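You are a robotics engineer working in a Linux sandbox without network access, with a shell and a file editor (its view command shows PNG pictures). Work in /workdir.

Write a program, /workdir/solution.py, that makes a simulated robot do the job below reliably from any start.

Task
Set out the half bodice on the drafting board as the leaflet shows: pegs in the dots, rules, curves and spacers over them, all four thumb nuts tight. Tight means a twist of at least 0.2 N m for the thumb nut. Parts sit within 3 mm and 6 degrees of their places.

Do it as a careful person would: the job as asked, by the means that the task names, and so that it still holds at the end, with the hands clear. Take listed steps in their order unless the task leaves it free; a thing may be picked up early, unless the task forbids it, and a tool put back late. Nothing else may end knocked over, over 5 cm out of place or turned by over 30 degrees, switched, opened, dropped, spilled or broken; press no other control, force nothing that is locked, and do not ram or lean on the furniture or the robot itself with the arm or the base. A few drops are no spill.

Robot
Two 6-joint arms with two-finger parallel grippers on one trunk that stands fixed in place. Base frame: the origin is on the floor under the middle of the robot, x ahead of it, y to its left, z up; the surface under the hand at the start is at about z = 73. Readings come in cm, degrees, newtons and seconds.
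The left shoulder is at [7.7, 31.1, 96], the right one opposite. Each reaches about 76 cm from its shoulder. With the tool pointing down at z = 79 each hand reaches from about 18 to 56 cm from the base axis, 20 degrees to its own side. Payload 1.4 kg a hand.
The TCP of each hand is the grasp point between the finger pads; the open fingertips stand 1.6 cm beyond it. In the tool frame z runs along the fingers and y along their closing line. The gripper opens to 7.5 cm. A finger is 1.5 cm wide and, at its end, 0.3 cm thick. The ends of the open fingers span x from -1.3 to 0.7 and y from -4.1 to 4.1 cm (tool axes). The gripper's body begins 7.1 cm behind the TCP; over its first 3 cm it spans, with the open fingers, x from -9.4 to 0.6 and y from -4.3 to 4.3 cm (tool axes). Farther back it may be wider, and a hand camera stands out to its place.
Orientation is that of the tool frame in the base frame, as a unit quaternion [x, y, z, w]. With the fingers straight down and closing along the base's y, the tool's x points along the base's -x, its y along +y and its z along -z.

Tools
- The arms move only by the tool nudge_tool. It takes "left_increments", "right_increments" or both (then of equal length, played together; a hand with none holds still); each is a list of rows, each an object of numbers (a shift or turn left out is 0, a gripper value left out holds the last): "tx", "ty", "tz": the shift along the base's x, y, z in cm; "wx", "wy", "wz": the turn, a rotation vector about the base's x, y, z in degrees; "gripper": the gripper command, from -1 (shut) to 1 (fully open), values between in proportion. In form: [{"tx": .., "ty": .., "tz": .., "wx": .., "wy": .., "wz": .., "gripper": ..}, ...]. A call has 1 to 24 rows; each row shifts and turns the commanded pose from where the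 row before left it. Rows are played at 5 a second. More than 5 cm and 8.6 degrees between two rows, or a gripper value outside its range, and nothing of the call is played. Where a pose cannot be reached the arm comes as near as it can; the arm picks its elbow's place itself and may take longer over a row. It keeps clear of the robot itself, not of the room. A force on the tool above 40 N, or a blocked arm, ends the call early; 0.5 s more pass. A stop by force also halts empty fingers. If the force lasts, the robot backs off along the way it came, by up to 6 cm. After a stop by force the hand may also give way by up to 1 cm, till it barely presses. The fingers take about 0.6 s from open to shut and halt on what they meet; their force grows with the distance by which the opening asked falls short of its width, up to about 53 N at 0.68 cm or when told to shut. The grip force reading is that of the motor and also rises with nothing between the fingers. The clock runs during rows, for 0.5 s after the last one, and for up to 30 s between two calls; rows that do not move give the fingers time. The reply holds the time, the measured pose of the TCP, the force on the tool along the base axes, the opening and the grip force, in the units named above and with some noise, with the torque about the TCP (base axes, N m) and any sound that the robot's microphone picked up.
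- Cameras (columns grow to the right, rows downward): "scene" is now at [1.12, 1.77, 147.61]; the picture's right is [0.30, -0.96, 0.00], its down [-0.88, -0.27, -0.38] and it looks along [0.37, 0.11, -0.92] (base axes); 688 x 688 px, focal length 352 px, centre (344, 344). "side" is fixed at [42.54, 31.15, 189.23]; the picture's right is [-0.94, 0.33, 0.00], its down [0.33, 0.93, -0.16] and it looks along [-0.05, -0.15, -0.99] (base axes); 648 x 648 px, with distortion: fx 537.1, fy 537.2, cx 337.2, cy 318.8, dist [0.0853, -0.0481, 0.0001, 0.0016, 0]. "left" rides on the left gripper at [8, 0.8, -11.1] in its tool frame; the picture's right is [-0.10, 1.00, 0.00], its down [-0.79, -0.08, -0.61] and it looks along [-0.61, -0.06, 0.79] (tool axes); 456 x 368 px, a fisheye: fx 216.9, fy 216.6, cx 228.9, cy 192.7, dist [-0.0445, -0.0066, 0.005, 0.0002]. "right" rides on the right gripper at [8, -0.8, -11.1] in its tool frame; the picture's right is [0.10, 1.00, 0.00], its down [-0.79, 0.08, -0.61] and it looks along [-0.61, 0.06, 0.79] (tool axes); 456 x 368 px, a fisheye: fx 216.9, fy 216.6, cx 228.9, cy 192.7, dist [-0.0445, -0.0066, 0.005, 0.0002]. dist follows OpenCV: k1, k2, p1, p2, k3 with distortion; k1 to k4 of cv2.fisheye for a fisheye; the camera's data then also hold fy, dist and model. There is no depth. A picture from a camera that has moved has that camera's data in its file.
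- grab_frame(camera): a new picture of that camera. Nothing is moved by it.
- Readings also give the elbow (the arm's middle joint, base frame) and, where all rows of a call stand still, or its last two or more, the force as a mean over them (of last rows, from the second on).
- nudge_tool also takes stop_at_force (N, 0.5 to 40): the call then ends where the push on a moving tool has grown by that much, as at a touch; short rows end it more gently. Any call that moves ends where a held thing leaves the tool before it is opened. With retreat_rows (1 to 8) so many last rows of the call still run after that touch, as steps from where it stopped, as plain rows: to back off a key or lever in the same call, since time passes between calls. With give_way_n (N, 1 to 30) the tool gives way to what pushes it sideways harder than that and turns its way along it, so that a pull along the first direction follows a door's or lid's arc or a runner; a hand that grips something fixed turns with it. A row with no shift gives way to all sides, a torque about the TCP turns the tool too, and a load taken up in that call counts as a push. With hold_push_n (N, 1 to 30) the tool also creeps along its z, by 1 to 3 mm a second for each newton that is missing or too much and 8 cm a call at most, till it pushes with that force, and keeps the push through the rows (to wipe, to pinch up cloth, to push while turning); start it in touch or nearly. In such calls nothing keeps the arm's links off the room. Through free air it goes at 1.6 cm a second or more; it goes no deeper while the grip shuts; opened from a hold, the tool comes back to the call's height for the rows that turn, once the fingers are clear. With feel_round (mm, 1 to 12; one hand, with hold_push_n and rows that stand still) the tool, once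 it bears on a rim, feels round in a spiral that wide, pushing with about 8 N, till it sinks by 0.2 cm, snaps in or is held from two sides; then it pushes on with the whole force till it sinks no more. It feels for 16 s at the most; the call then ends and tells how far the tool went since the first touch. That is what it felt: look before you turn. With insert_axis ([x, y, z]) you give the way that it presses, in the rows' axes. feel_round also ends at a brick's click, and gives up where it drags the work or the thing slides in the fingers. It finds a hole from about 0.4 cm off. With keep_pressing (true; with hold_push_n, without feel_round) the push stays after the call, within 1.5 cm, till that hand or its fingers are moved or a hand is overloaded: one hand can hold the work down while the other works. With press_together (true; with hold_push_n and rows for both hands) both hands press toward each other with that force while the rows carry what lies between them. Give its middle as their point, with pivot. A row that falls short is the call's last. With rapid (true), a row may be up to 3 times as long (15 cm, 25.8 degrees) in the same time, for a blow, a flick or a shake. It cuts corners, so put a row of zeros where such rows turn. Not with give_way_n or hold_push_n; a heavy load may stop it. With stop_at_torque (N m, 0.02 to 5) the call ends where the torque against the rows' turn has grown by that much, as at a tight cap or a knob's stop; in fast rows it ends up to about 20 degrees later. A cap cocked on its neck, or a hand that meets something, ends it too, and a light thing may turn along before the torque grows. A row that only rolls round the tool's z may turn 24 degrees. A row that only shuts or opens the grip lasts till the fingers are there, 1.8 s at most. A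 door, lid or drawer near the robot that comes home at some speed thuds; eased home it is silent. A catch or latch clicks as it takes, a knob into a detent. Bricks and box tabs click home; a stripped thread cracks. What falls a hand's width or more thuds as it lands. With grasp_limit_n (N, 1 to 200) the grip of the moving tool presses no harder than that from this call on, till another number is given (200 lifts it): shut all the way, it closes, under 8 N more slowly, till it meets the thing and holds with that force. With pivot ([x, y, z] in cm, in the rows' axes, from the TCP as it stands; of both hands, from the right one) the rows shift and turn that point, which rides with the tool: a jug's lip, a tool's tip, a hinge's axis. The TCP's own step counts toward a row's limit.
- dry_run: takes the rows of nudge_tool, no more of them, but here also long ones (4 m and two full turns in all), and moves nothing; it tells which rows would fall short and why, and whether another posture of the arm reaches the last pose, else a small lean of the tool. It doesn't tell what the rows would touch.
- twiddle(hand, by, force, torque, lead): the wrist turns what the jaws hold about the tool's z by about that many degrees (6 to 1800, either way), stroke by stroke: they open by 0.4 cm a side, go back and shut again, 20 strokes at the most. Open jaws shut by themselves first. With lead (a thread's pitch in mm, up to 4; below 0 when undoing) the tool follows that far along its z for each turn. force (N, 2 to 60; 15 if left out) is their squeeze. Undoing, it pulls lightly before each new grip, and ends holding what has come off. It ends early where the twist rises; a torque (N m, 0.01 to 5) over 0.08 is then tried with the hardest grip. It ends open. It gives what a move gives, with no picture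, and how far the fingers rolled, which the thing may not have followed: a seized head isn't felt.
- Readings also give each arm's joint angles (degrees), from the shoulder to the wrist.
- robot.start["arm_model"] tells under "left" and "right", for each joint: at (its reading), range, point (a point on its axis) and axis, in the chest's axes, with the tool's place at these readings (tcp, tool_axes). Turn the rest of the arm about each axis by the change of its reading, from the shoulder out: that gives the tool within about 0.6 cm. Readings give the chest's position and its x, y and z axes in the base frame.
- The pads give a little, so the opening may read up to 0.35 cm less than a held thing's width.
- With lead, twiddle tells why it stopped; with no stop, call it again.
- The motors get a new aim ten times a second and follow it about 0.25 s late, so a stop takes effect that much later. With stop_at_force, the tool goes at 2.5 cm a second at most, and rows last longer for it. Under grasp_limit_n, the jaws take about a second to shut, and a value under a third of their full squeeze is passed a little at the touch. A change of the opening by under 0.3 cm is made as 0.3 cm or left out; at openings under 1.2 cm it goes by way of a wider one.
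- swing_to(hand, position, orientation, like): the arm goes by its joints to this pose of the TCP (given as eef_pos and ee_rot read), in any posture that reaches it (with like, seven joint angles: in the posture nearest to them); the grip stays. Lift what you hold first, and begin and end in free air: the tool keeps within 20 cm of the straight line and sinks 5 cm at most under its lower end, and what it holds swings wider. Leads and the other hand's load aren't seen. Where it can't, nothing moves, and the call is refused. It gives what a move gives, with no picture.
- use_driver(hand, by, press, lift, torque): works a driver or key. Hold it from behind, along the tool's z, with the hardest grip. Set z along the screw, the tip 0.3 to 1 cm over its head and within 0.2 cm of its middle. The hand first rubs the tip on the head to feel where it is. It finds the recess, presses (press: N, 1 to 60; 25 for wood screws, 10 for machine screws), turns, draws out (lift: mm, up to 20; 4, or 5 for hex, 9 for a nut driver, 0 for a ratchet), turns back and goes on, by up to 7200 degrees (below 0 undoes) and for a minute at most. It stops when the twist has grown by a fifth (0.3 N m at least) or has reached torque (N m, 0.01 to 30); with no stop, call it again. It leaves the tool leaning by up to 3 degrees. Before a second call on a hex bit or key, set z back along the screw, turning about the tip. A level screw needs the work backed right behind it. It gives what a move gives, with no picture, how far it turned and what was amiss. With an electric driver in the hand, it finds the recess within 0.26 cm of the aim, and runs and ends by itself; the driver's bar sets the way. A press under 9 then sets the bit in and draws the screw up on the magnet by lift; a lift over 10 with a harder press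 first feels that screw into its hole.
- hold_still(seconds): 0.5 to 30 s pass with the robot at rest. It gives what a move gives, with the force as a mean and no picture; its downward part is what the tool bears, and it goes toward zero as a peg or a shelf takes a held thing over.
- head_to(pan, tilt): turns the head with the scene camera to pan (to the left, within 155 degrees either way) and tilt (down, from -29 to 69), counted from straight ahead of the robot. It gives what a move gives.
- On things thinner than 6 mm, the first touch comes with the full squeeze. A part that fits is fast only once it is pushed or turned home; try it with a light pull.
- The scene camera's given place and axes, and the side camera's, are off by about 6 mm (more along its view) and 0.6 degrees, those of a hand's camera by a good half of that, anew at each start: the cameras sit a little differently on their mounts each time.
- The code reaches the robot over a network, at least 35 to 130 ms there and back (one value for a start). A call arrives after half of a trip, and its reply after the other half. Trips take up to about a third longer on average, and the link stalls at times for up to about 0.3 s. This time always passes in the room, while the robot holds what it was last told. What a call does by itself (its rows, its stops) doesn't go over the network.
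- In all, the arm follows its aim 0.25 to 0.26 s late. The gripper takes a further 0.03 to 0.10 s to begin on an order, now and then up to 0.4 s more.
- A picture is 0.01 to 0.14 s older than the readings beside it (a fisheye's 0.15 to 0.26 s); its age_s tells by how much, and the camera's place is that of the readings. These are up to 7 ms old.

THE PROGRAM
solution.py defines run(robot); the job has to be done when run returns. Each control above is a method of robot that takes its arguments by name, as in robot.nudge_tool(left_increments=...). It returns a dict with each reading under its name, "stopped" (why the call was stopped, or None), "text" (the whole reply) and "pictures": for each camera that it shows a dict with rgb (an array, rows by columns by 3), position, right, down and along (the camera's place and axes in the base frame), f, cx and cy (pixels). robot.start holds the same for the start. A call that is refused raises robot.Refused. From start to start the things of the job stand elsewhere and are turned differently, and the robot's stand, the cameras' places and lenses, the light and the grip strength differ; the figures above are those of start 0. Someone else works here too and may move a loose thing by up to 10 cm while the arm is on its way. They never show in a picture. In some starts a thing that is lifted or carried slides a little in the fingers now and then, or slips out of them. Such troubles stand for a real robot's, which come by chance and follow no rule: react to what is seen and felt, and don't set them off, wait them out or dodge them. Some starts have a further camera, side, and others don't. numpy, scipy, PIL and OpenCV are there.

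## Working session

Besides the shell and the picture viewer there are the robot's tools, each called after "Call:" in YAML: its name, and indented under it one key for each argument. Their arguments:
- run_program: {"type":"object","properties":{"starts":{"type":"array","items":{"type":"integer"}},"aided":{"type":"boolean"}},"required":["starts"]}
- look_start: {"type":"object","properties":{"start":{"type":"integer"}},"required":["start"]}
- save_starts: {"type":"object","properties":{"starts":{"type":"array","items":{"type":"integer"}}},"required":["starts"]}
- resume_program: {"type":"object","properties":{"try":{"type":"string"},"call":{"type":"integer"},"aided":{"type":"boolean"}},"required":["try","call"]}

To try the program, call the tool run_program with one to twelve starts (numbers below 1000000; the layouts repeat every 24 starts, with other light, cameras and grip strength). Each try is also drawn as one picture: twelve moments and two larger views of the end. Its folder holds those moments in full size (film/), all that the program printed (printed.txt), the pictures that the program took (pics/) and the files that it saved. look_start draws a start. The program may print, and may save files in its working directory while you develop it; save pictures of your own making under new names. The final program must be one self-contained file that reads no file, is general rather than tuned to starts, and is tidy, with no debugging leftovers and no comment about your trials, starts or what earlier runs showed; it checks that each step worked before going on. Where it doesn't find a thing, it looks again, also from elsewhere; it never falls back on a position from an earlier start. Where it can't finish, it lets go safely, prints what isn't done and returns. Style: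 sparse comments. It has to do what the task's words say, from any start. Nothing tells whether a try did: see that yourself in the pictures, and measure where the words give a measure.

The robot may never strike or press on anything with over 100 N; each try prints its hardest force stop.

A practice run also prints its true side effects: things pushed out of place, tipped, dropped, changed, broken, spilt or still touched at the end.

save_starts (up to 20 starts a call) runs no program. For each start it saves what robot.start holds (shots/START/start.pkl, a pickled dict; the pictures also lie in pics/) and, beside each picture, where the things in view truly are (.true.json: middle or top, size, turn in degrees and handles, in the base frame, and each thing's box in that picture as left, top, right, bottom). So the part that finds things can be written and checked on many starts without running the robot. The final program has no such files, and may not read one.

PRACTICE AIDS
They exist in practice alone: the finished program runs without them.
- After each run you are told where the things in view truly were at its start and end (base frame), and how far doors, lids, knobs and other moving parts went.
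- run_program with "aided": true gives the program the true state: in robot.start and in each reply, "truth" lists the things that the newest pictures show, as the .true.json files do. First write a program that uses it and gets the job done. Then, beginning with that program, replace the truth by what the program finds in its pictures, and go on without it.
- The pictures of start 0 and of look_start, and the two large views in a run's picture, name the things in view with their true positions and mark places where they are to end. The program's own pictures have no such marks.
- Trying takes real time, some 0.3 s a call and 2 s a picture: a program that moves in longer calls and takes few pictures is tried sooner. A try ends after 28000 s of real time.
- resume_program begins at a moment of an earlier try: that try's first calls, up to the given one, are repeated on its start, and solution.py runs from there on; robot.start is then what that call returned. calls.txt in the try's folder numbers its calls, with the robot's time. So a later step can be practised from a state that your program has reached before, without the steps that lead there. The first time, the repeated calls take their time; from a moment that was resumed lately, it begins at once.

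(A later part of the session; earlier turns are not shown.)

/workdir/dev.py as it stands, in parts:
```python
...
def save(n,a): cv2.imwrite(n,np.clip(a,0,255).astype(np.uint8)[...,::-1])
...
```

```bash
cd /workdir; cat src/h_stock.py
```

```text
# ---------------------------------------------------------------- finding the loose things

def find_pegs(picture, centre, radius):
    """Likely poses of upright pegs round centre, the best first."""
    side = unit(np.cross(UP, picture.place[:3, 3] - centre))
    shaft = np.outer(np.linspace(1.9, 4.3, 7), UP)
    ends = np.outer((0.2, 0.7, 5.0, 5.4), UP)
    X = np.vstack([shaft - 0.15 * side, shaft + 0.15 * side, shaft - 0.75 * side, shaft + 0.75 * side, ends])
    weights = np.r_[[1 / 14] * 14, [-1 / 18] * 18]
    steps = np.arange(-radius, radius, 0.15)
    places = centre + vec(steps[:, None], steps, 0)
    gold = np.minimum(picture.colour(GOLD, True) / 0.2, 1) * picture.open
    score = (picture.sample(gold, picture.pixel(places[:, :, None] + X)) @ weights).astype(np.float32)
    score = cv2.GaussianBlur(score, (0, 0), 1)
    return [shift(places[p]) for p in summits(score, 17, 0.35)]


def right_way_round(picture, shape, T):
    """Turn a rule end for end if its middle hole shows at the other place."""
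    if shape.lopsided:
        spots = apply(T, np.array([1, -1])[:, None, None] * (shape.holes[1] + ring(0, 0.2, 6)[0]) + UP * THICK)
        beside = spots + 0.8 * (T @ flat(0, 0, 0, shape.headings[0]))[:3, 1] * np.array([1, -1] * 3)[:, None]
        hole, face = (picture.sample(picture.grey, picture.pixel(X)) for X in (spots, beside))
        here, there = (hole / (face + 1)).mean(1)
        if picture.shows(spots).all() and there < min(here - 0.1, 0.85):
            return T @ flat(0, 0, 0, np.pi)
    return T


def least_share(shape):
    """How much of a thing's outline has to be made out."""
    return {PEG: 0.32, SPACER: 0.32, NUT: 0.42}.get(shape, 0.5)


def best_fits(views, shape, guesses, doubt, reaches):
    fits = [fit_part(views, shape, T, shift(apply(T, shape.middle)), doubt, reaches) for T in guesses]
    note("fits", [(round(float(share), 2), count, int(deg(lean_of(T)))) for T, share, count in fits])  #D
    return best_first((count, T) for T, share, count in fits if share > least_share(shape) and count > 25)[:1]


def fallen_slabs(views, shape, site, relief):
    guesses = [T for view in views for z in (TABLE, TABLE + 1.4, TOP + 0.6)
               for _, T in find_slabs(view, shape, square(site, 11), z)[:1]]
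    return best_fits(views, shape, guesses, (0.2, 0.2, 0.1, 1.5, 1.5, 1.5), (14, 10, 6, 4, 2.5, 1.5))


def lettering(picture, shape, T):
    """How much fine detail the busiest stretch of a part's upper face shows; None if little of it is in view."""
    spine, ways = resample(shape.spine, 0.1)
    X = apply(T, spine[:, None] + np.cross(ways, UP)[:, None] * np.linspace(-0.7, 0.7, 9)[:, None] + THICK * UP)
    level = gaussian_filter(np.log(picture.sample(picture.grey, picture.pixel(X)) + 40), 0.6)
    detail = np.abs(level - median_filter(level, (13, 1))).clip(max=0.06).mean(1)
    usable = picture.shows(X).all(1) & (norm(spine[:, None] - shape.holes, axis=2).min(1) > 1.4)
    sums, counts = (np.convolve(a, np.ones(50), "same") for a in (detail * usable, usable))
    return np.max(sums / np.maximum(counts, 30)) if usable.mean() > 0.6 else None


def shown_face(views, shape, site, relief):
    """Which face a part near site turns up. A curve's outline tells, or the lettering on a rule's front."""
    front = shape.reverse if shape.face_down else shape
    if not shape.straight:
        counts = [sum(count for count, _ in fallen_slabs(views, face, site, relief)) for face in (front, front.reverse)]
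        note("faces", counts)  #D
        return front.reverse if counts[1] > 1.05 * counts[0] else front
    details = [lettering(view, shape, T) for _, T in fallen_slabs(views, shape, site, relief) for view in views]
    details = [detail for detail in details if detail is not None]
    note("lettering", np.array(details) * 1000)  #D
    return front.reverse if len(details) > 1 and max(details) < 0.009 else front


def fallen_pegs(views, shape, site, relief):
    """A peg in any attitude: the line on which most lies of what all views show as narrow and gold."""
    step = 0.2
    steps = np.arange(-9, 9, step)
    X = vec(site[0, 3] + steps[:, None, None], site[1, 3] + steps[:, None], np.arange(TABLE - 1, TOP + 6, step))
    gold, seen = [], []
    for view in views:
        image = cv2.morphologyEx(np.minimum(view.colour(GOLD, True) / 0.2, 1), cv2.MORPH_TOPHAT, np.ones((17, 17)))
        seen.append(relief.shown(view, X))
        gold.append(np.where(seen[-1], view.sample(image, view.pixel(X)), 1))
    solid = gaussian_filter(np.min(gold, 0) * np.minimum(np.sum(seen, 0) / 2, 1) ** 2 * (relief.height(X) < X[..., 2]), 1.2)
    cells = np.transpose(np.unravel_index(np.argsort(-solid, axis=None)[:1500], solid.shape))
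    R = np.array([about(2, yaw) @ about(1, lean) for lean in rad(np.arange(0, 91, 9))
                  for yaw in np.linspace(0, 2 * np.pi, 1 + int(40 * np.sin(lean)), endpoint=False)])
    score = 0
    for along in np.linspace(-2, 2, 9) / step:
        at = np.rint(cells[:, None] + along * R[:, :, 2]).astype(int).clip(0, np.array(solid.shape) - 1)
        score = score + solid[at[..., 0], at[..., 1], at[..., 2]] / 9
    i, j = np.unravel_index(score.argmax(), score.shape)
    note("hull", score.max(), X[tuple(cells[i])], R[j][:, 2])  #D
    guesses = [pose(R[j], X[tuple(cells[i])]) @ shift(-shape.middle)] if score.max() > 0.2 else []
    return best_fits(views, shape, guesses, (0.15, 0.15, 0.15, 0.3, 0.3, 0.5), (4, 2.5, 1.5))


def likeness(fields, shape, T, relief):
    """How well the edges and the colour of a nut or spacer at T show in the views; each may be off by some pixels."""
    slips = grid(*[np.arange(-5, 5.1, 0.5)] * 2)
    total, count, colours = 0, 20, []
    for view, field in fields.items():
        X, D = shape.creases(view.eye(T))
        shown = relief.shown(view, apply(T, X))
        if shown.sum() > 5:
            uv, _, n = view.edge_axes(T, X[shown], D[shown])
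            doubled = np.c_[n[:, 0] ** 2 - n[:, 1] ** 2, 2 * n.prod(1)]
            scores = np.sum(view.sample(field, uv + slips[:, None]) * doubled, (1, 2))
            best = np.argmax(scores * (1 - 0.003 * np.sum(slips ** 2, 1)))
            total, count = total + scores[best], count + shown.sum()
            rgb = view.sample(view.rgb, view.pixel(apply(T, 0.7 * X[shown] + 0.3 * shape.middle)) + slips[best])
            colours += list(np.ptp(rgb, axis=1) > 0.2 * (rgb.mean(1) + 20))
    return (total / count + 0.03 * (np.sin(lean_of(T)) < 0.01)) * np.mean(np.r_[colours, shape is NUT] == (shape is NUT))


def fallen_discs(views, shape, site, relief):
    """For each spot that looks like a nut or spacer, its likeliest attitude."""
    spots, found = [], []
    for view in views:
        for T in disc_spots(view, shape, square(site, 11), TABLE + 1)[:5]:
            eye = view.place[:3, 3]
            ray = eye + np.outer(np.arange(8, 50, 0.1), unit(T[:3, 3] + 0.6 * shape.height * UP - eye))
            spot = ray[np.argmax(ray[:, 2] < relief.height(ray) + 0.8)]
            spot[2] = relief.height(spot)
            if all(norm(spot - other) > 0.8 for other in spots):
                spots.append(spot)
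    attitudes = [flat(0, 0, 0, yaw) @ tipped(shape, lean) for lean in rad(np.arange(0, 181 if shape is NUT else 91, 30))
                 for yaw in rad(np.arange(0, 360, 30 if np.sin(lean) > 0.1 else 360))]
    match, fields = rim_matcher(views, shape), {view: view.edge_field() for view in views}
    doubt = (0.15, 0.15, 0.15, 0.3, 0.3, 0.05)
    for spot in spots:
        guesses = [T for _, T in best_first(hit for A in attitudes for hit in match(shift(spot) @ A, 0.8, 0.13)[:1])]
        poses = [T for T in guesses if np.sin(lean_of(T)) < 0.1]
        poses += [fit_part(views, shape, T, shift(apply(T, shape.middle)), doubt, (4, 2.5, 1.5))[0]
                  for T in guesses[:4] if np.sin(lean_of(T)) > 0.1]
        found += best_first((likeness(fields, shape, T, relief), T) for T in poses)[:1]
    note("discs", [(round(float(s), 2), apply(T, shape.middle), int(deg(lean_of(T)))) for s, T in best_first(found)])  #D
    return [(score, T) for score, T in found if score > 0.33]


def come_to_rest(shape, T, relief):
    """A measured pose, made level and set on the ground where it is nearly so. A round thing's y is made level."""
    middle, axis = apply(T, shape.middle), T[:3, 2] * (1 if shape is NUT else np.sign(T[2, 2]))
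    lean = np.arccos(axis[2].clip(-1, 1))
    if shape.round:
        square_lean = np.pi / 2 * round(2 * lean / np.pi)
        lean = square_lean if abs(lean - square_lean) < rad(8 if shape is PEG else 12) else lean
        T = pose(about(2, np.arctan2(axis[1], axis[0])) @ about(1, lean), middle) @ shift(-shape.middle)
    X = apply(T, shape.hull)
    grounds = np.r_[relief.height(X), relief.height(X) - 1.4] if shape is PEG and lean == 0 else relief.height(X)
    ground = grounds[np.abs(grounds - X[:, 2].min()).argmin()]
    unpropped = np.ptp(relief.height(X, 0)) < 0.1 or np.abs(apply(T, shape.core)[:, 2] - ground - THICK / 2).max() < 0.25
    if lean == 0 if shape.round else unpropped and lean < rad(25):
        return levelled(T, ground)
    return lift(ground - X[:, 2].min()) @ T if shape.round and abs(ground - X[:, 2].min()) < 0.5 else T


def find_fallen(views, shape, site, relief):
    """Poses of such things round site, however they lie, from several views."""
    finder, poses = fallen_pegs if shape is PEG else fallen_discs if shape.round else fallen_slabs, []
    for _, T in best_first(finder(views, shape, site, relief)):
        core = apply(T, shape.core)
        buried = np.mean(relief.height(core) > core[:, 2] + 0.2) > 0.5
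        if not buried and all(norm(apply(T - other, shape.middle)) > 0.8 * shape.width for other in poses):
            poses.append(come_to_rest(shape, T, relief))
    return poses


class Stock(Table):
    def __init__(self, robot):
        super().__init__(robot)
        self.things = [Thing(name, shape) for name, (shape, _) in PARTS.items()]
        for name, shape, count in (("peg", PEG, 5), ("nut", NUT, 4), ("spacer", SPACER, 3)):
            self.things += [Thing(name, shape) for _ in range(count)]
        self.letdowns, self.mishaps = [], []

    def loose(self, shape):
        return [thing for thing in self.things if thing.shape in (shape, shape.reverse) and thing.place is None]

    def doubts(self, shape, T):
        """How often such a thing was looked for at T in vain."""
        return sum(sought is shape and apart(T, spot) < 1.5 for sought, spot in self.letdowns)

    def on_board(self, T):
        return (np.abs((inv(self.board) @ T)[:2, 3]) < BOARD[2, :2]).all()

    def spot_lying(self, picture, shape):
        """Poses of such things on the table or on the board, the likeliest first."""
        everything = picture.open.copy()
        hide_prism(picture, apply(self.board, BOARD), TOP - 0.5, TOP)
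        find = find_discs if shape.round else find_slabs
        found = find(picture, shape, WORK_AREA, TABLE)
        picture.open = everything - picture.open
        found += [(score, T) for score, T in find(picture, shape, WORK_AREA, TOP) if self.on_board(T)
                  and norm(apply(self.board, list(PINS.values()))[:, :2] - T[:2, 3], axis=1).min() > 1.2]
        picture.open = everything
        found = [(score - 0.1 * self.doubts(shape, T), T) for score, T in found]
        return [T for score, T in best_first(found) if score > {NUT: 0.7, SPACER: 0.45}.get(shape, 0.35)]

    def locate(self, picture, things):
        shape = things[0].shape
        for thing in things:
            thing.pose = None
        for thing, T in zip(things, self.spot_lying(picture, shape)):
            T = fit_part([picture], shape, T, T, (1e-4, 1e-4, 0.03, 0.3, 0.3, 1e-3), (2, 1.5))[0]
            thing.pose = right_way_round(picture, shape, T)
            hide_thing(picture, shape, T, -0.1)

    def take_stock(self):
        """Find all that is not yet in its place, with the head camera."""
        picture = self.scene()
        self.follow_board(picture)
        hide_prism(picture, apply(self.leaflet, LEAFLET), TABLE, LEAFLET_TOP)
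        for thing in self.things:
            if thing.place is not None or thing.traced:
                hide_thing(picture, thing.shape, thing.pose)
        for shape in [shape for shape, _ in PARTS.values()] + [PEG, NUT, SPACER]:
            things = [thing for thing in self.loose(shape) if not thing.traced]
            if shape is PEG:
                self.spot_rack(picture)
            elif things:
                self.locate(picture, things)
        note("stock", [(t.name, None if t.pose is None else t.pose[:3, 3]) for t in self.things if t.place is None])  #D

    def spot_rack(self, picture):
        rack = find_rack(picture)
        if rack is None:
            return
        if self.rack is not None and rack[:3, 0] @ self.rack[:3, 0] < 0:
            rack = rack @ flat(0, 0, 0, np.pi)
        for k, peg in enumerate(thing for thing in self.things if thing.shape is PEG):
            if not peg.lifted:
                peg.pose = shift(apply(rack, (4.0 * k - 8, 0, PEG_IN_RACK - TABLE)))
        self.rack = rack
        hide_prism(picture, apply(rack, RACK * (1, 0.8, 1)), TABLE + 1, RACK_TOP + (1.5 if self.loose(PEG) else 0))

    def nudge_rack(self, step, measured):
        self.rack = step @ self.rack
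        for peg in self.loose(PEG):
            if peg is not measured and not peg.lifted and peg.pose is not None:
                peg.pose = step @ peg.pose

    def lose(self, thing, T):
        """Note that a thing may lie anywhere near T now, and in any attitude."""
        thing.pose, thing.place, thing.traced = None, None, False
        thing.face_known = thing.shape.round or not thing.lifted
        self.mishaps.append((thing.shape, T))

    def views_of(self, site):
        """Up to three hand pictures of a place, from different sides."""
        yaw, tilt, far = grid(rad(np.arange(0, 360, 15)), rad((-15, 0, 15, 28, 40)), (21, 27)).T
        past_fingers = unit(vec(-1, 0, 4))
        T = flat(*site[:2, 3], TOP, yaw) @ pose(pointing(0, tilt)) @ shift(-LENS - np.outer(far, past_fingers))
        sides, relief, tours = move(T[:, :3, :3], past_fingers), self.relief(), []
        for arm in self.arms:
            cramped = np.maximum(PLATE_X - apply(T, BODY)[..., 0].min(1), 0)
            costs = pose_costs(arm, relief, T, 7.5) + (tilt / 0.4) ** 2 + far / 3 + 2 * cramped
            total, chosen = arm.parked, []
            while len(chosen) < 3 and np.isfinite(costs).any():
                chosen.append(costs.argmin())
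                total += costs.min() - 100
                gaps = norm(sides - sides[chosen[-1]], axis=1)
                costs = costs + np.where(gaps < 0.15, np.inf, 60 * np.maximum(0.6 - gaps, 0) ** 2)
            tours.append((total, arm, T[chosen]))
        _, arm, tour = min(tours, key=lambda tour: tour[0])
        views = []
        for T in tour:
            self.travel(arm, T, 7.5)
            arm.hold()
            views.append(arm.look())
        return views

    def look_round(self, shape, site):
        """Look closely for such things near site. Tells whether one was found that had been missing."""
        missing = [thing for thing in self.loose(shape) if thing.pose is None]
        views = self.views_of(site) if missing or shape is not PEG else []
        if views and shape is PEG and not missing[0].lifted:
            self.spot_rack(views[0])
        elif len(views) > 1:
            for thing in self.things:
                if thing.shape is shape and thing.pose is not None and (shape is PEG or thing.place is not None):
                    for view in views:
                        hide_thing(view, shape, thing.pose, 0)
            for view in views: note("round", view, None, None)  #D
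            checkpoint(self); NOTES.append(("site", CLOCK["calls"], site, None, self.loose(shape)[0].name, None))  #D
            relief = self.relief(*self.loose(shape))
            face = shape if shape.round else shown_face(views, shape, site, relief)
            for T in find_fallen(views, face, site, relief):
                self.assign(face, right_way_round(views[0], face, T))
        return any(thing.pose is not None for thing in missing)

    def assign(self, shape, T):
        """Take T for the thing that was thought to be there, else for a missing one."""
        things = self.loose(shape)
        near = [thing for thing in things if thing.pose is not None and apart(thing.pose, T) < 2 and shape is not PEG]
        for thing in (near + [thing for thing in things if thing.pose is None])[:1]:
            thing.shape, thing.pose, thing.traced, thing.face_known = shape, T, True, True
            note("FOUND", thing.name, apply(T, shape.middle), T[2, 3], "lean", deg(lean_of(T)), "yaw", deg(yaw_of(T))); truth_note(thing.name)  #D

    def hunt(self, shape):
        """Go over the table with the hand cameras for a thing that the head camera does not show."""
        lost = min(self.loose(shape), key=lambda thing: thing.pose is not None)
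        last = self.board if lost.pose is None else lost.pose
        lost.pose, lost.traced = None, False
        sites = flat(*grid((28, 45, 62), range(-45, 82, 17)).T, TABLE, 0)
        if not any(self.look_round(shape, site) for site in sorted([last, *sites], key=lambda T: apart(T, last))):
            self.letdowns = []

    def measure(self, picture, thing, search):
        """A loose thing's pose in a hand picture, or None. Someone may have moved it, a rule even along itself."""
        shape, known = thing.shape, thing.pose
        if not thing.traced:
            self.hide_known(picture, only_placed=True)
        z, guesses = known[2, 3], []
        doubt = (rad(0.2), rad(0.2), 1e-4 if shape.round else 0.04, 0.4, 0.4, {NUT: 0.2, SPACER: 0.1}.get(shape, 0.03))
        floor = z + (1.5 if shape is PEG else -0.1)
        if askew(known):
            doubt, floor = (rad(0.5), rad(0.5), rad(2), 0.3, 0.3, 0.03), 0
        elif not shape.round:
            yaws = yaw_of(known) + rad(np.arange(-30, 31, 3))
            guesses = [T for _, T in find_slabs(picture, shape, square(known, 11), z, yaws)[:3]]
        elif search and shape is PEG:
            guesses = find_pegs(picture, known[:3, 3], 3)
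        elif shape is SPACER:
            guesses = [T for _, T in rim_matcher([picture], shape)(known, 3)[:3]]
        elif search:
            guesses = [T for _, T in find_discs(picture, shape, square(known, 4), z)[:3]]
        others, fits = [other.pose for other in self.loose(shape) if other.pose is not None], []
        for guess in sorted(guesses, key=lambda T: apart(T, known))[:3] + [known]:
            if all(apart(guess, other) >= apart(guess, known) for other in others):
                frame = flat(*apply(guess, shape.middle), yaw_of(guess))
                T, share, count = fit_part([picture], shape, guess, frame, doubt, (6, 4, 2.5, 1.5), floor)
                note("sight", picture, thing, T, share, count, "moved", (T[:2, 3] - known[:2, 3]) * 10, deg(wrap(yaw_of(T) - yaw_of(known))))  #D
                if share > least_share(shape) * (1 if search or shape is not NUT else 0.8) and count >= 7:
                    fits.append((count * (1.25 - 0.25 / share) + 4 * (apart(T, known) < 0.7), T))
                    if shape.round:
                        break
        if not fits:
            return None
        T = best_first(fits)[0][1]
        return right_way_round(picture, shape, T if askew(known) else levelled(T, z))

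    def sight(self, arm, thing, search):
        known, T = thing.pose, self.measure(arm.look(), thing, search)
        if T is None:
            arm.hold(4)
            T = self.measure(arm.look(), thing, search)
        if T is None:
            self.letdowns.append((thing.shape, known))
            self.lose(thing, known)
            raise Trouble(f"the {thing.name} is not where it was")
        thing.pose = T
        if thing.shape is PEG and search and not thing.lifted:
            self.nudge_rack(shift((T - known)[:3, 3]), thing)
```

```bash
cd /workdir; python3 - <<'E'
from PIL import Image
d='runs/049_start141/pics/'
names=['723_left','725_left','732_right','735_right','739_right','746_left']
ims=[Image.open(d+n+'.png').convert('RGB') for n in names]
W,H=456,368
m=Image.new('RGB',(W*3,H*2))
for i,im in enumerate(ims): m.paste(im,((i%3)*W,(i//3)*H))
m.save('/tmp/m1.png')
E
sed -n '660,700p' runs/049_start141/calls.txt | cut -c1-200
```

```text
660 1063.5 s nudge_tool
661 1064.9 s nudge_tool
662 1066.7 s nudge_tool
663 1067.6 s nudge_tool
664 1067.7 s grab_frame
665 1073.1 s nudge_tool
666 1074.1 s nudge_tool
667 1075.0 s nudge_tool
668 1075.1 s grab_frame
669 1076.5 s nudge_tool
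670 1076.5 s grab_frame
671 1078.1 s nudge_tool
672 1083.6 s nudge_tool
673 1088.6 s nudge_tool
674 1093.9 s nudge_tool
675 1097.7 s nudge_tool
676 1098.6 s nudge_tool
677 1098.7 s grab_frame
678 1103.7 s nudge_tool
679 1104.6 s nudge_tool
680 1104.7 s grab_frame
681 1110.1 s nudge_tool
682 1113.8 s nudge_tool
683 1114.8 s nudge_tool
684 1114.8 s grab_frame
685 1122.3 s nudge_tool
686 1126.1 s nudge_tool
687 1126.1 s grab_frame
688 1132.4 s nudge_tool
689 1137.3 s nudge_tool
690 1138.3 s nudge_tool
691 1138.3 s grab_frame
692 1139.7 s nudge_tool
693 1139.8 s grab_frame
694 1141.4 s nudge_tool
695 1146.8 s nudge_tool
696 1151.7 s nudge_tool
697 1157.1 s nudge_tool
698 1160.9 s nudge_tool
699 1162.0 s nudge_tool
700 1162.0 s grab_frame
```

View /tmp/m1.png

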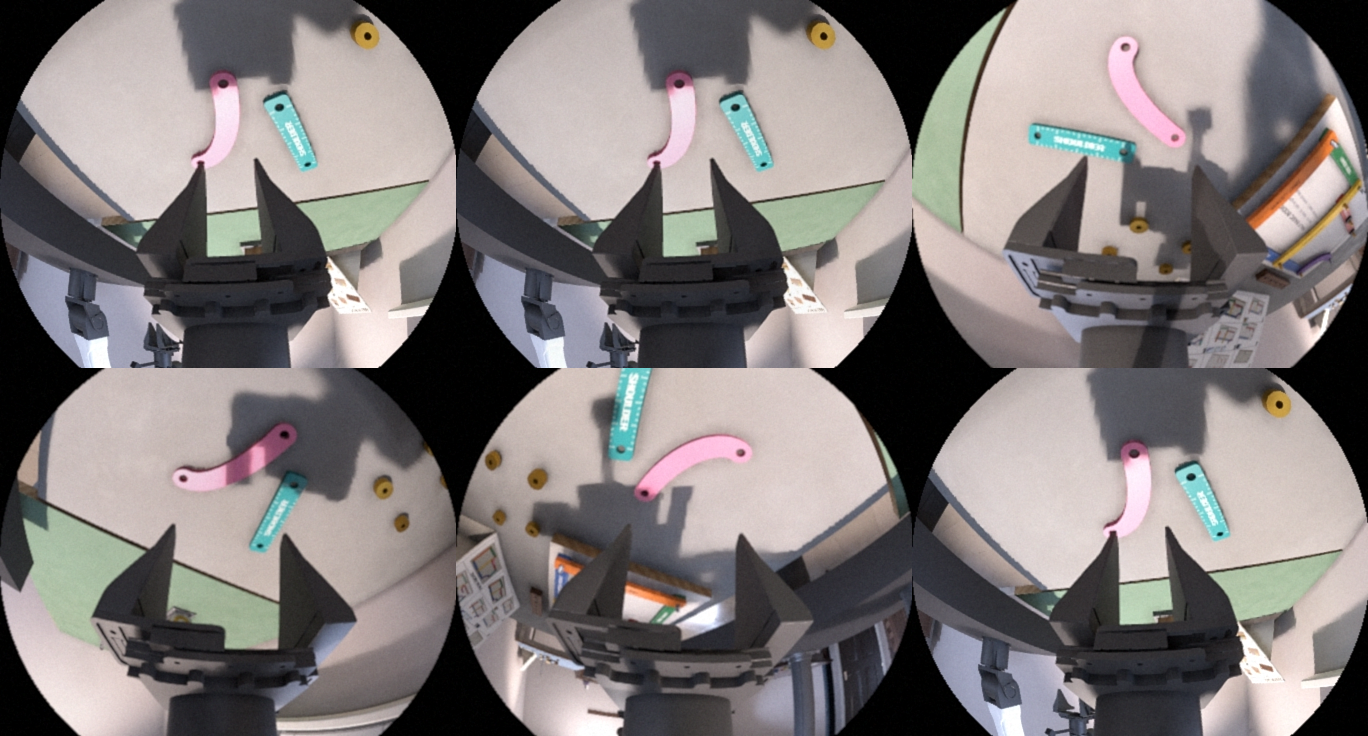

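View /workdir/runs/049_start141/pics/742_scene.png

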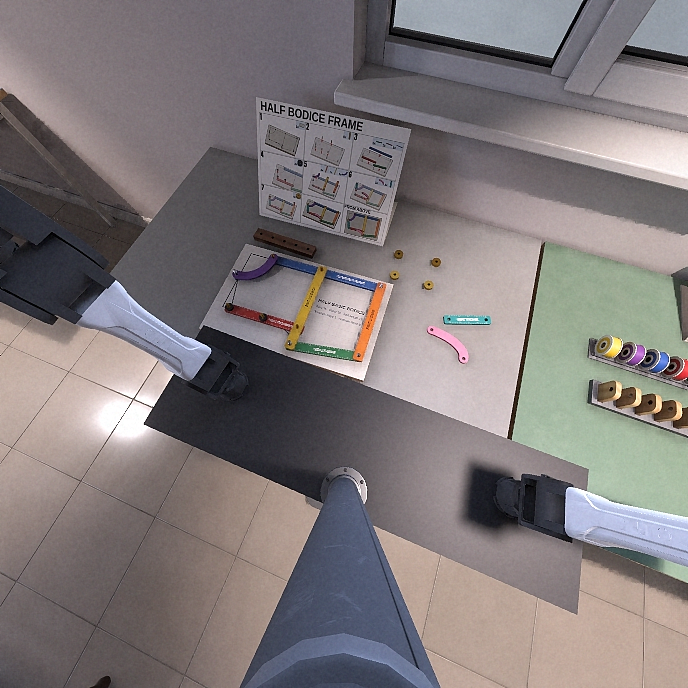

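```bash
cd /workdir; cat src/d_pic.py; cat dev.py
```

```text
# ---------------------------------------------------------------- seeing

def summits(score, size, least, most=16):
    """Where the highest local peaks of a map lie, the best first."""
    peaks = np.argwhere((score == cv2.dilate(score, np.ones((size, size)))) & (score > least))
    return sorted(map(tuple, peaks), key=lambda p: -score[p])[:most]


class Picture:
    def __init__(self, data):
        self.rgb = data["rgb"].astype(np.float32)
        self.balance(self.rgb.reshape(-1, 3))
        self.f = np.array([data["f"], data.get("fy", data["f"])])
        self.c = np.array([data["cx"], data["cy"]])
        self.fisheye = np.array(data["dist"]) if data.get("model") == "fisheye" else None
        axes = Rotation.from_matrix(np.c_[data["right"], data["down"], data["along"]]).as_matrix()
        self.place = pose(axes, data["position"])
        self.open = np.zeros(self.grey.shape, np.uint8)
        self.open[4:-4, 4:-4] = 1
        if self.fisheye is not None:
            v, u = np.indices(self.grey.shape)
            self.open[np.hypot(u - self.c[0], v - self.c[1]) > 1.02 * self.f[0]] = 0

    def balance(self, samples):
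        """Take out the colour cast, given pixels that are mostly grey."""
        lit = samples[(samples.mean(1) > 30) & (samples.max(1) < 250)]
        if len(lit):
            self.rgb = self.rgb / np.median(lit / lit.mean(1, keepdims=True), 0)
        self.grey = self.rgb.mean(2)

    def bend(self, t):
        k, s = self.fisheye, t * t
        return 1 + s * (k[0] + s * (k[1] + s * (k[2] + s * k[3])))

    def project(self, X):
        if self.fisheye is None:
            return X[..., :2] / np.maximum(X[..., 2:], 1.0) * self.f + self.c
        r = np.hypot(X[..., 0], X[..., 1]) + 1e-9
        t = np.minimum(np.arctan2(r, X[..., 2]), 1.5)
        return X[..., :2] * (t * self.bend(t) / r)[..., None] * self.f + self.c

    def pixel(self, X):
        return self.project(apply(inv(self.place), X))

    def eye(self, T):
        return apply(inv(T), self.place[:3, 3])

    @staticmethod
    def sample(image, uv):
        uv = np.atleast_2d(uv).astype(np.float32)
        return cv2.remap(image, uv.reshape(len(uv), -1, 2), None, cv2.INTER_LINEAR).reshape(uv.shape[:-1] + image.shape[2:])

    def span(self, length, z):
        """About how many pixels a length at height z covers."""
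        return int(length * self.f[0] / (self.place[2, 3] - z)) | 1

    def shows(self, X):
        return (self.sample(self.open, self.pixel(X)) > 0) & ~behind_plate(self.place[:3, 3], X)

    def hide_hull(self, X, grow=3):
        hull = cv2.convexHull(np.rint(self.pixel(X)).astype(np.int32))
        cv2.fillConvexPoly(self.open, hull, 0)
        cv2.polylines(self.open, [hull], True, 0, 2 * grow)

    def colour(self, hue, pure=False):
        """How much of this hue each pixel holds; greys give 0. With pure, shading and neighbouring hues are left out."""
        a, b = self.rgb @ np.float32([0.707, -0.707, 0]), self.rgb @ np.float32([0.408, 0.408, -0.816])
        c, s = float(np.cos(rad(hue))), float(np.sin(rad(hue)))
        along, across = a * c + b * s, b * c - a * s
        if not pure:
            return np.maximum(along - 0.7 * np.abs(across), 0)
        below, above = (float(np.tan(rad(gap))) for gap in HUE_GAPS[hue])
        return np.maximum(along - np.maximum(across / above, -across / below), 0) / (self.grey + 15)

    def patches(self, hue, size):
        """Near 1 where this hue is at its strongest within size pixels, 0 where it is missing."""
        amount = self.colour(hue, True)
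        return amount / (cv2.dilate(cv2.blur(amount, (3, 3)), np.ones((size, size))) + 0.04)

    def dark_marks(self, size):
        closed = cv2.morphologyEx(self.grey, cv2.MORPH_CLOSE, np.ones((size, size)))
        return (closed - self.grey) / (closed + 20)

    def contrast(self):
        level = np.log(self.grey + 20)
        return np.clip(level - cv2.GaussianBlur(level, (0, 0), 3), -0.15, 0.15)

    def edge_field(self):
        """At each pixel the strength of an edge, as a vector at twice the angle of its normal."""
        level = np.log(self.rgb + 20)
        u, v = cv2.Scharr(level, -1, 1, 0) / 32, cv2.Scharr(level, -1, 0, 1) / 32
        field = np.dstack([(u * u - v * v).sum(2), (2 * u * v).sum(2)])
        steep = np.sqrt(norm(field, axis=2))
        return field * (self.open * steep / (steep + 0.03) / (cv2.dilate(steep, np.ones((3, 3))) + 1e-4) ** 2)[..., None]

    def search(self, layers, z, area, yaws, step=0.3):
        """Slide weighted point patterns over the plane at height z. Gives the best score and pose at each place."""
        half = int(max(norm(X[:, :2], axis=1).max() for _, X, _ in layers) / step) + 2
        xs, ys = (np.arange(lo - half * step, hi + half * step, step) for lo, hi in area)
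        uv = self.pixel(vec(xs[:, None], ys, z))
        seen = self.sample(self.open, uv)
        view = np.dstack([cv2.GaussianBlur(self.sample(image, uv) * seen, (0, 0), 0.7) for image, _, _ in layers])
        best = None
        for yaw in yaws:
            pattern = np.zeros((2 * half + 1, 2 * half + 1, len(layers)), np.float32)
            for k, (_, X, weights) in enumerate(layers):
                i, j = np.rint(X @ about(2, yaw)[:2].T / step + half).astype(int).T
                np.add.at(pattern, (i, j, k), weights)
            score = cv2.matchTemplate(view, pattern, cv2.TM_CCORR)
            if best is None:
                best, turn = score, np.full(score.shape, yaw)
            turn[score > best] = yaw
            best = np.maximum(best, score)
        return [(best[i, j], flat(xs[i + half], ys[j + half], z, turn[i, j])) for i, j in summits(best, 7, -np.inf)]

    def edge_axes(self, T, X, D):
        """The pixels of an outline, and there the ways along it and outward."""
        uv = self.pixel(apply(T, X))
        t = unit(self.pixel(apply(T, X + 0.01 * D)) - uv)
        return uv, t, t[:, ::-1] * (-1, 1)

    def trace(self, image, T, X, D, reach, least, ridge=False, own=None):
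        """Look across an outline for where image falls outward, for a dark line, or for any change in a colour image.

        With own, only places count where that falls outward too.
        """
        keep = self.shows(apply(T, X)) if len(X) else np.zeros(0, bool)
        X, D = X[keep], D[keep]
        if not len(X):
            return X, X[:, :2], X[:, :2], np.zeros(0, bool)
        uv, t, n = self.edge_axes(T, X, D)
        s = np.arange(-reach - 3, reach + 3.01, 0.25)
        m = len(s) - 24

        def across(values):
            profile = sum(self.sample(values, (uv + k * t)[:, None] + s[:, None] * n[:, None]) for k in (-1, 0, 1)) / 3
            return lambda k: profile[:, 12 + k:12 + k + m]

        at = across(image)
        if ridge:
            high, low = np.minimum(at(-10), at(10)), (at(-2) + at(0) + at(2)) / 3
            score = at(-8) + at(8) - at(-2) - at(2)
        elif image.ndim == 3:
            high, low = norm(at(-6) - at(6), axis=2), 0
            score = norm(at(-3) + at(-1) - at(1) - at(3), axis=2)
        else:
            high, low = at(-6), at(6)
            score = at(-4) + at(-2) - at(2) - at(4)
        good = high - low > least[0] + least[1] * np.maximum(high, low)
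        if own is not None:
            at = across(own)
            good &= at(-8) > 1.3 * at(8) + 0.03
        good[:, 1:-1] &= (score[:, 1:-1] >= score[:, :-2]) & (score[:, 1:-1] >= score[:, 2:])
        good[:, [0, -1]] = False
        i, j = np.arange(len(X)), np.argmax(good * score / (1 + (s[12:-12] / reach) ** 2), 1).clip(1, m - 2)
        a, b, c = score[i, j - 1], score[i, j], score[i, j + 1]
        off = s[12 + j] + 0.25 * np.clip((a - c) / (2 * (a - 2 * b + c) - 1e-6), -0.5, 0.5)
        return X, uv + off[:, None] * n, n, good[i, j]

    def peg_tip(self, T, ahead):
        """How far along ahead a peg's tip lies from where T has it: the gold is followed to its end."""
        X, D = PEG.tip(self.eye(T))
        uv, _, n = self.edge_axes(T, X, D)
        s = np.arange(-0.6 * norm(uv[4] - self.pixel(apply(T, PEG_LENGTH / 2 * UP))), 14, 0.2)
        at = uv + s[:, None, None] * n[4]
        gold = self.sample(self.colour(GOLD, True), at[:, 2:7]).mean(1)
        last = s[np.cumsum(np.minimum(gold, 0.3) - np.clip(0.25 * gold[:15].mean(), 0.05, 0.14)).argmax()]
        step = norm(self.sample(self.rgb, at - 0.8 * n) - self.sample(self.rgb, at + 0.8 * n), axis=2)
        score = (step / (step + 40)).mean(1) * np.exp(-((s - last) / 3) ** 2)
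        return s[score.argmax()] / ((self.pixel(apply(T, X[4]) + 0.1 * ahead) - uv[4]) @ n[4] * 10)

    def edge_misses(self, P, U, n, frame):
        """How far points lie from their traced edges, and how that changes with turns and shifts in frame."""
        uv = self.pixel(P)
        G = np.stack([np.sum((self.pixel(P + 1e-3 * e) - uv) * n, 1) * 1e3 for e in frame[:3, :3].T], 1)
        return np.sum((uv - U) * n, 1), np.c_[np.cross(apply(inv(frame), P), G), G]

    def fit_board(self, start, frame, doubt, reaches):
        white = self.rgb.min(2)

        def edges(_, T, reach):
            X, D = BOARD_RIM
            sheer = np.sum((self.eye(T) - X) * np.cross(D, UP), 1) < 0
            return [self.trace(white, T, *LINES, reach, (4, 0.1), ridge=True),
                    self.trace(white, T, DOT_RIMS[0], -DOT_RIMS[1], min(reach, 3), (8, 0.25)),
                    self.trace(white, T, X[sheer], D[sheer], reach, (4, 0.1))]

        return fit([self], start, frame, doubt, edges, reaches)

    def find_board(self, yaws):
        X, D = BOARD_RIM
        out = 0.6 * np.cross(D, UP)
        marks = np.vstack([LINES[0], np.repeat(list(PINS.values()), 8, 0)])
        layers = [(self.dark_marks(7), marks, 3 / len(marks)),
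                  (4 * self.contrast(), np.vstack([X - out, X + out]), np.repeat([1, -1], len(X)) / len(X))]
        return self.search(layers, TOP, ((18, 58), (-20, 50)), yaws)[0][1]

    def aim_at_board(self, board):
        """Turn the camera by a few degrees so that the board's lines fall on dark lines of the picture."""
        dark = (self.dark_marks(7) > 0.2) & (cv2.dilate(self.grey, np.ones((5, 5))) > 90) & (self.open > 0)
        nearness = np.exp(-cv2.distanceTransform((~dark).astype(np.uint8), cv2.DIST_L2, 3) ** 2 / 18)
        turns = rot(rad(grid(np.arange(-9, 9.1, 0.75), np.arange(-9, 9.1, 0.75), np.arange(-6, 7, 2))))
        P = apply(inv(self.place) @ board, LINES[0][::2])
        score = self.sample(nearness, self.project(P @ turns)).sum(1)
        self.place = self.place @ pose(turns[score.argmax()])

    def fingertip(self, tool, opening, side):
        """The pixel of a finger's front corner, where it stands against something bright."""
        tip, root = self.pixel(apply(tool, [fingertip(opening, side), (0.2, side * (opening / 2 + 0.3), -1.3)]))
        way = unit(tip - root)
        along, across = np.arange(-22, 14, 0.25), np.arange(-14, 14, 0.25)
        uv = tip + along[:, None, None] * way + across[:, None] * way[::-1] * (-1, 1)
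        patch = self.sample(self.grey, uv)
        dark, bright = np.percentile(patch[:24], 10), np.median(patch[-60:])
        labels = cv2.connectedComponents((patch < (dark + bright) / 2).astype(np.uint8))[1]
        finger = labels == np.bincount(labels[:8].ravel(), labels[:8].ravel() > 0).argmax()
        end = np.flatnonzero(finger.any(1))[-1]
        if bright < 1.8 * dark or not 30 < end < len(along) - 4 or finger[end - 6].sum() > 28:
            return None
        return uv[end, 0] + (np.nonzero(finger[end - 8:end + 1])[1].mean() * (uv[0, 1] - uv[0, 0]))


def fit(pictures, start, frame, doubt, edges, reaches):
    """Move a model from start till its edges lie on the pictures'.

    doubt: how far it may turn about and shift along the axes of frame. Gives the pose, the share of the
    visible edge points that agree, and their number.
    """
    T, total, prior = start, np.zeros(6), 1 / np.square(doubt)
    for reach in reaches:
        traces = [joined(edges(picture, T, reach)) for picture in pictures]
        found = np.concatenate([trace[3] for trace in traces])
        if found.sum() < 6:
            return start, 0.0, 0
        for _ in range(3):
            r, J = joined([picture.edge_misses(apply(T, X), U, n, frame) for picture, (X, U, n, _) in zip(pictures, traces)])
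            w = found / (1 + (r / (0.4 * reach)) ** 2) ** 2 / (0.45 * reach) ** 2
            H = J.T @ (J * w[:, None]) + np.diag(prior)
            total -= np.linalg.solve(H, J.T @ (w * r) + prior * total)
            T = frame @ pose(rot(total[:3]), total[3:]) @ inv(frame) @ start
    agree = found & (np.abs(r) < 0.8)
    return T, agree.mean(), int(agree.sum())


def fit_part(pictures, shape, start, frame, doubt, reaches, floor=0):
    hues = {picture: picture.colour(shape.hue, True) for picture in pictures if shape.hue}

    def edges(picture, T, reach):
        eye = picture.eye(T)
        X, D = shape.silhouette(eye)
        shown = apply(T, X)[:, 2] > floor
        X, D = X[shown], D[shown]
        near = min(reach, 2 if shape is SPACER else 3)
        holes = [] if shape is PEG else [picture.trace(picture.rgb, T, *shape.hole_rims(eye), near, (12, 0))]
        if shape is SPACER:
            return [picture.trace(picture.grey, T, X, -D, min(reach, 2.5), (5, 0.1)),
                    picture.trace(picture.grey, T, *shape.wall_top(eye), min(reach, 2), (12, 0.25))] + holes
        if reach > 3:
            return [picture.trace(hues[picture], T, X, D, reach, (0.04, 0.25))]
        return [picture.trace(picture.rgb, T, X, D, reach, (10, 0), own=hues[picture])] + holes

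    return fit(pictures, start, frame, doubt, edges, reaches)


def fingertip(opening, side):
    return vec(0.62, side * (opening / 2 + 0.1), 1.55)


import pickle,json,glob,time,types,os,sys
exec(''.join(open(f).read() for f in sorted(glob.glob('/workdir/src/*.py'))))
np.set_printoptions(precision=2,suppress=True,linewidth=200)
def loadpic(f):
    d=json.load(open(f[:-4]+'.json'));d['rgb']=cv2.imread(f)[...,::-1];return d
def truth(st):
    T={}
    for f in glob.glob(f'/workdir/shots/{st%24}/pics/*.true.json'):
        for t in json.load(open(f))['things']:T[t['name'],tuple(t['centre'])]=t
    return list(T.values())
def startof(st): return pickle.load(open(f'/workdir/shots/{st}/start.pkl','rb'))
def save(n,a): cv2.imwrite(n,np.clip(a,0,255).astype(np.uint8)[...,::-1])
def tile(ims,cols):
    H=max(a.shape[0] for a in ims);W=max(a.shape[1] for a in ims)
    ims=[cv2.copyMakeBorder(a,0,H-a.shape[0],0,W-a.shape[1],0) for a in ims]
    while len(ims)%cols: ims.append(np.zeros_like(ims[0]))
    return np.vstack([np.hstack(ims[i:i+cols]) for i in range(0,len(ims),cols)])
def canvas(p,k=2): return cv2.resize(p.rgb,None,fx=k,fy=k,interpolation=cv2.INTER_CUBIC)
def dots(im,uv,k=2,col=(255,0,0),r=1):
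    for u in np.reshape(uv,(-1,2)): cv2.circle(im,tuple(int(round(x)) for x in (u+.5)*k-.5),r,col,-1)
def label(im,s): cv2.putText(im,s,(4,16),0,.55,(255,255,0),2);return im
def ortho(p,x0,x1,y0,y1,z,res,T=np.eye(4)):
    uv=p.pixel(apply(T,vec(np.arange(x1,x0,-res)[:,None],np.arange(y1,y0,-res),z))).astype(np.float32)
    return cv2.remap(p.rgb,uv,None,cv2.INTER_CUBIC)
def arms_of(run,c=None):
    C=pickle.load(open(f'/workdir/runs/{run}/cks.pkl','rb'));ck=C[c] if c else list(C.values())[-1];out={}
    for a in ck['arms']:
        x=Arm.__new__(Arm);x.__dict__.update(a);out[x.hand]=x
    return out,ck
def handpic(f,arms):
    a=arms['left' if 'left' in f else 'right'];p=Picture(loadpic(f))
    q=unchain(inv(shift(a.foot))@p.place@inv(a.given_mount));p.tool=a.true(q);p.place=p.tool@a.mount;return p
def picfiles(run): return sorted(glob.glob(f'/workdir/runs/{run}/pics/*.png'),key=lambda f:int(os.path.basename(f).split('_')[0]))
```

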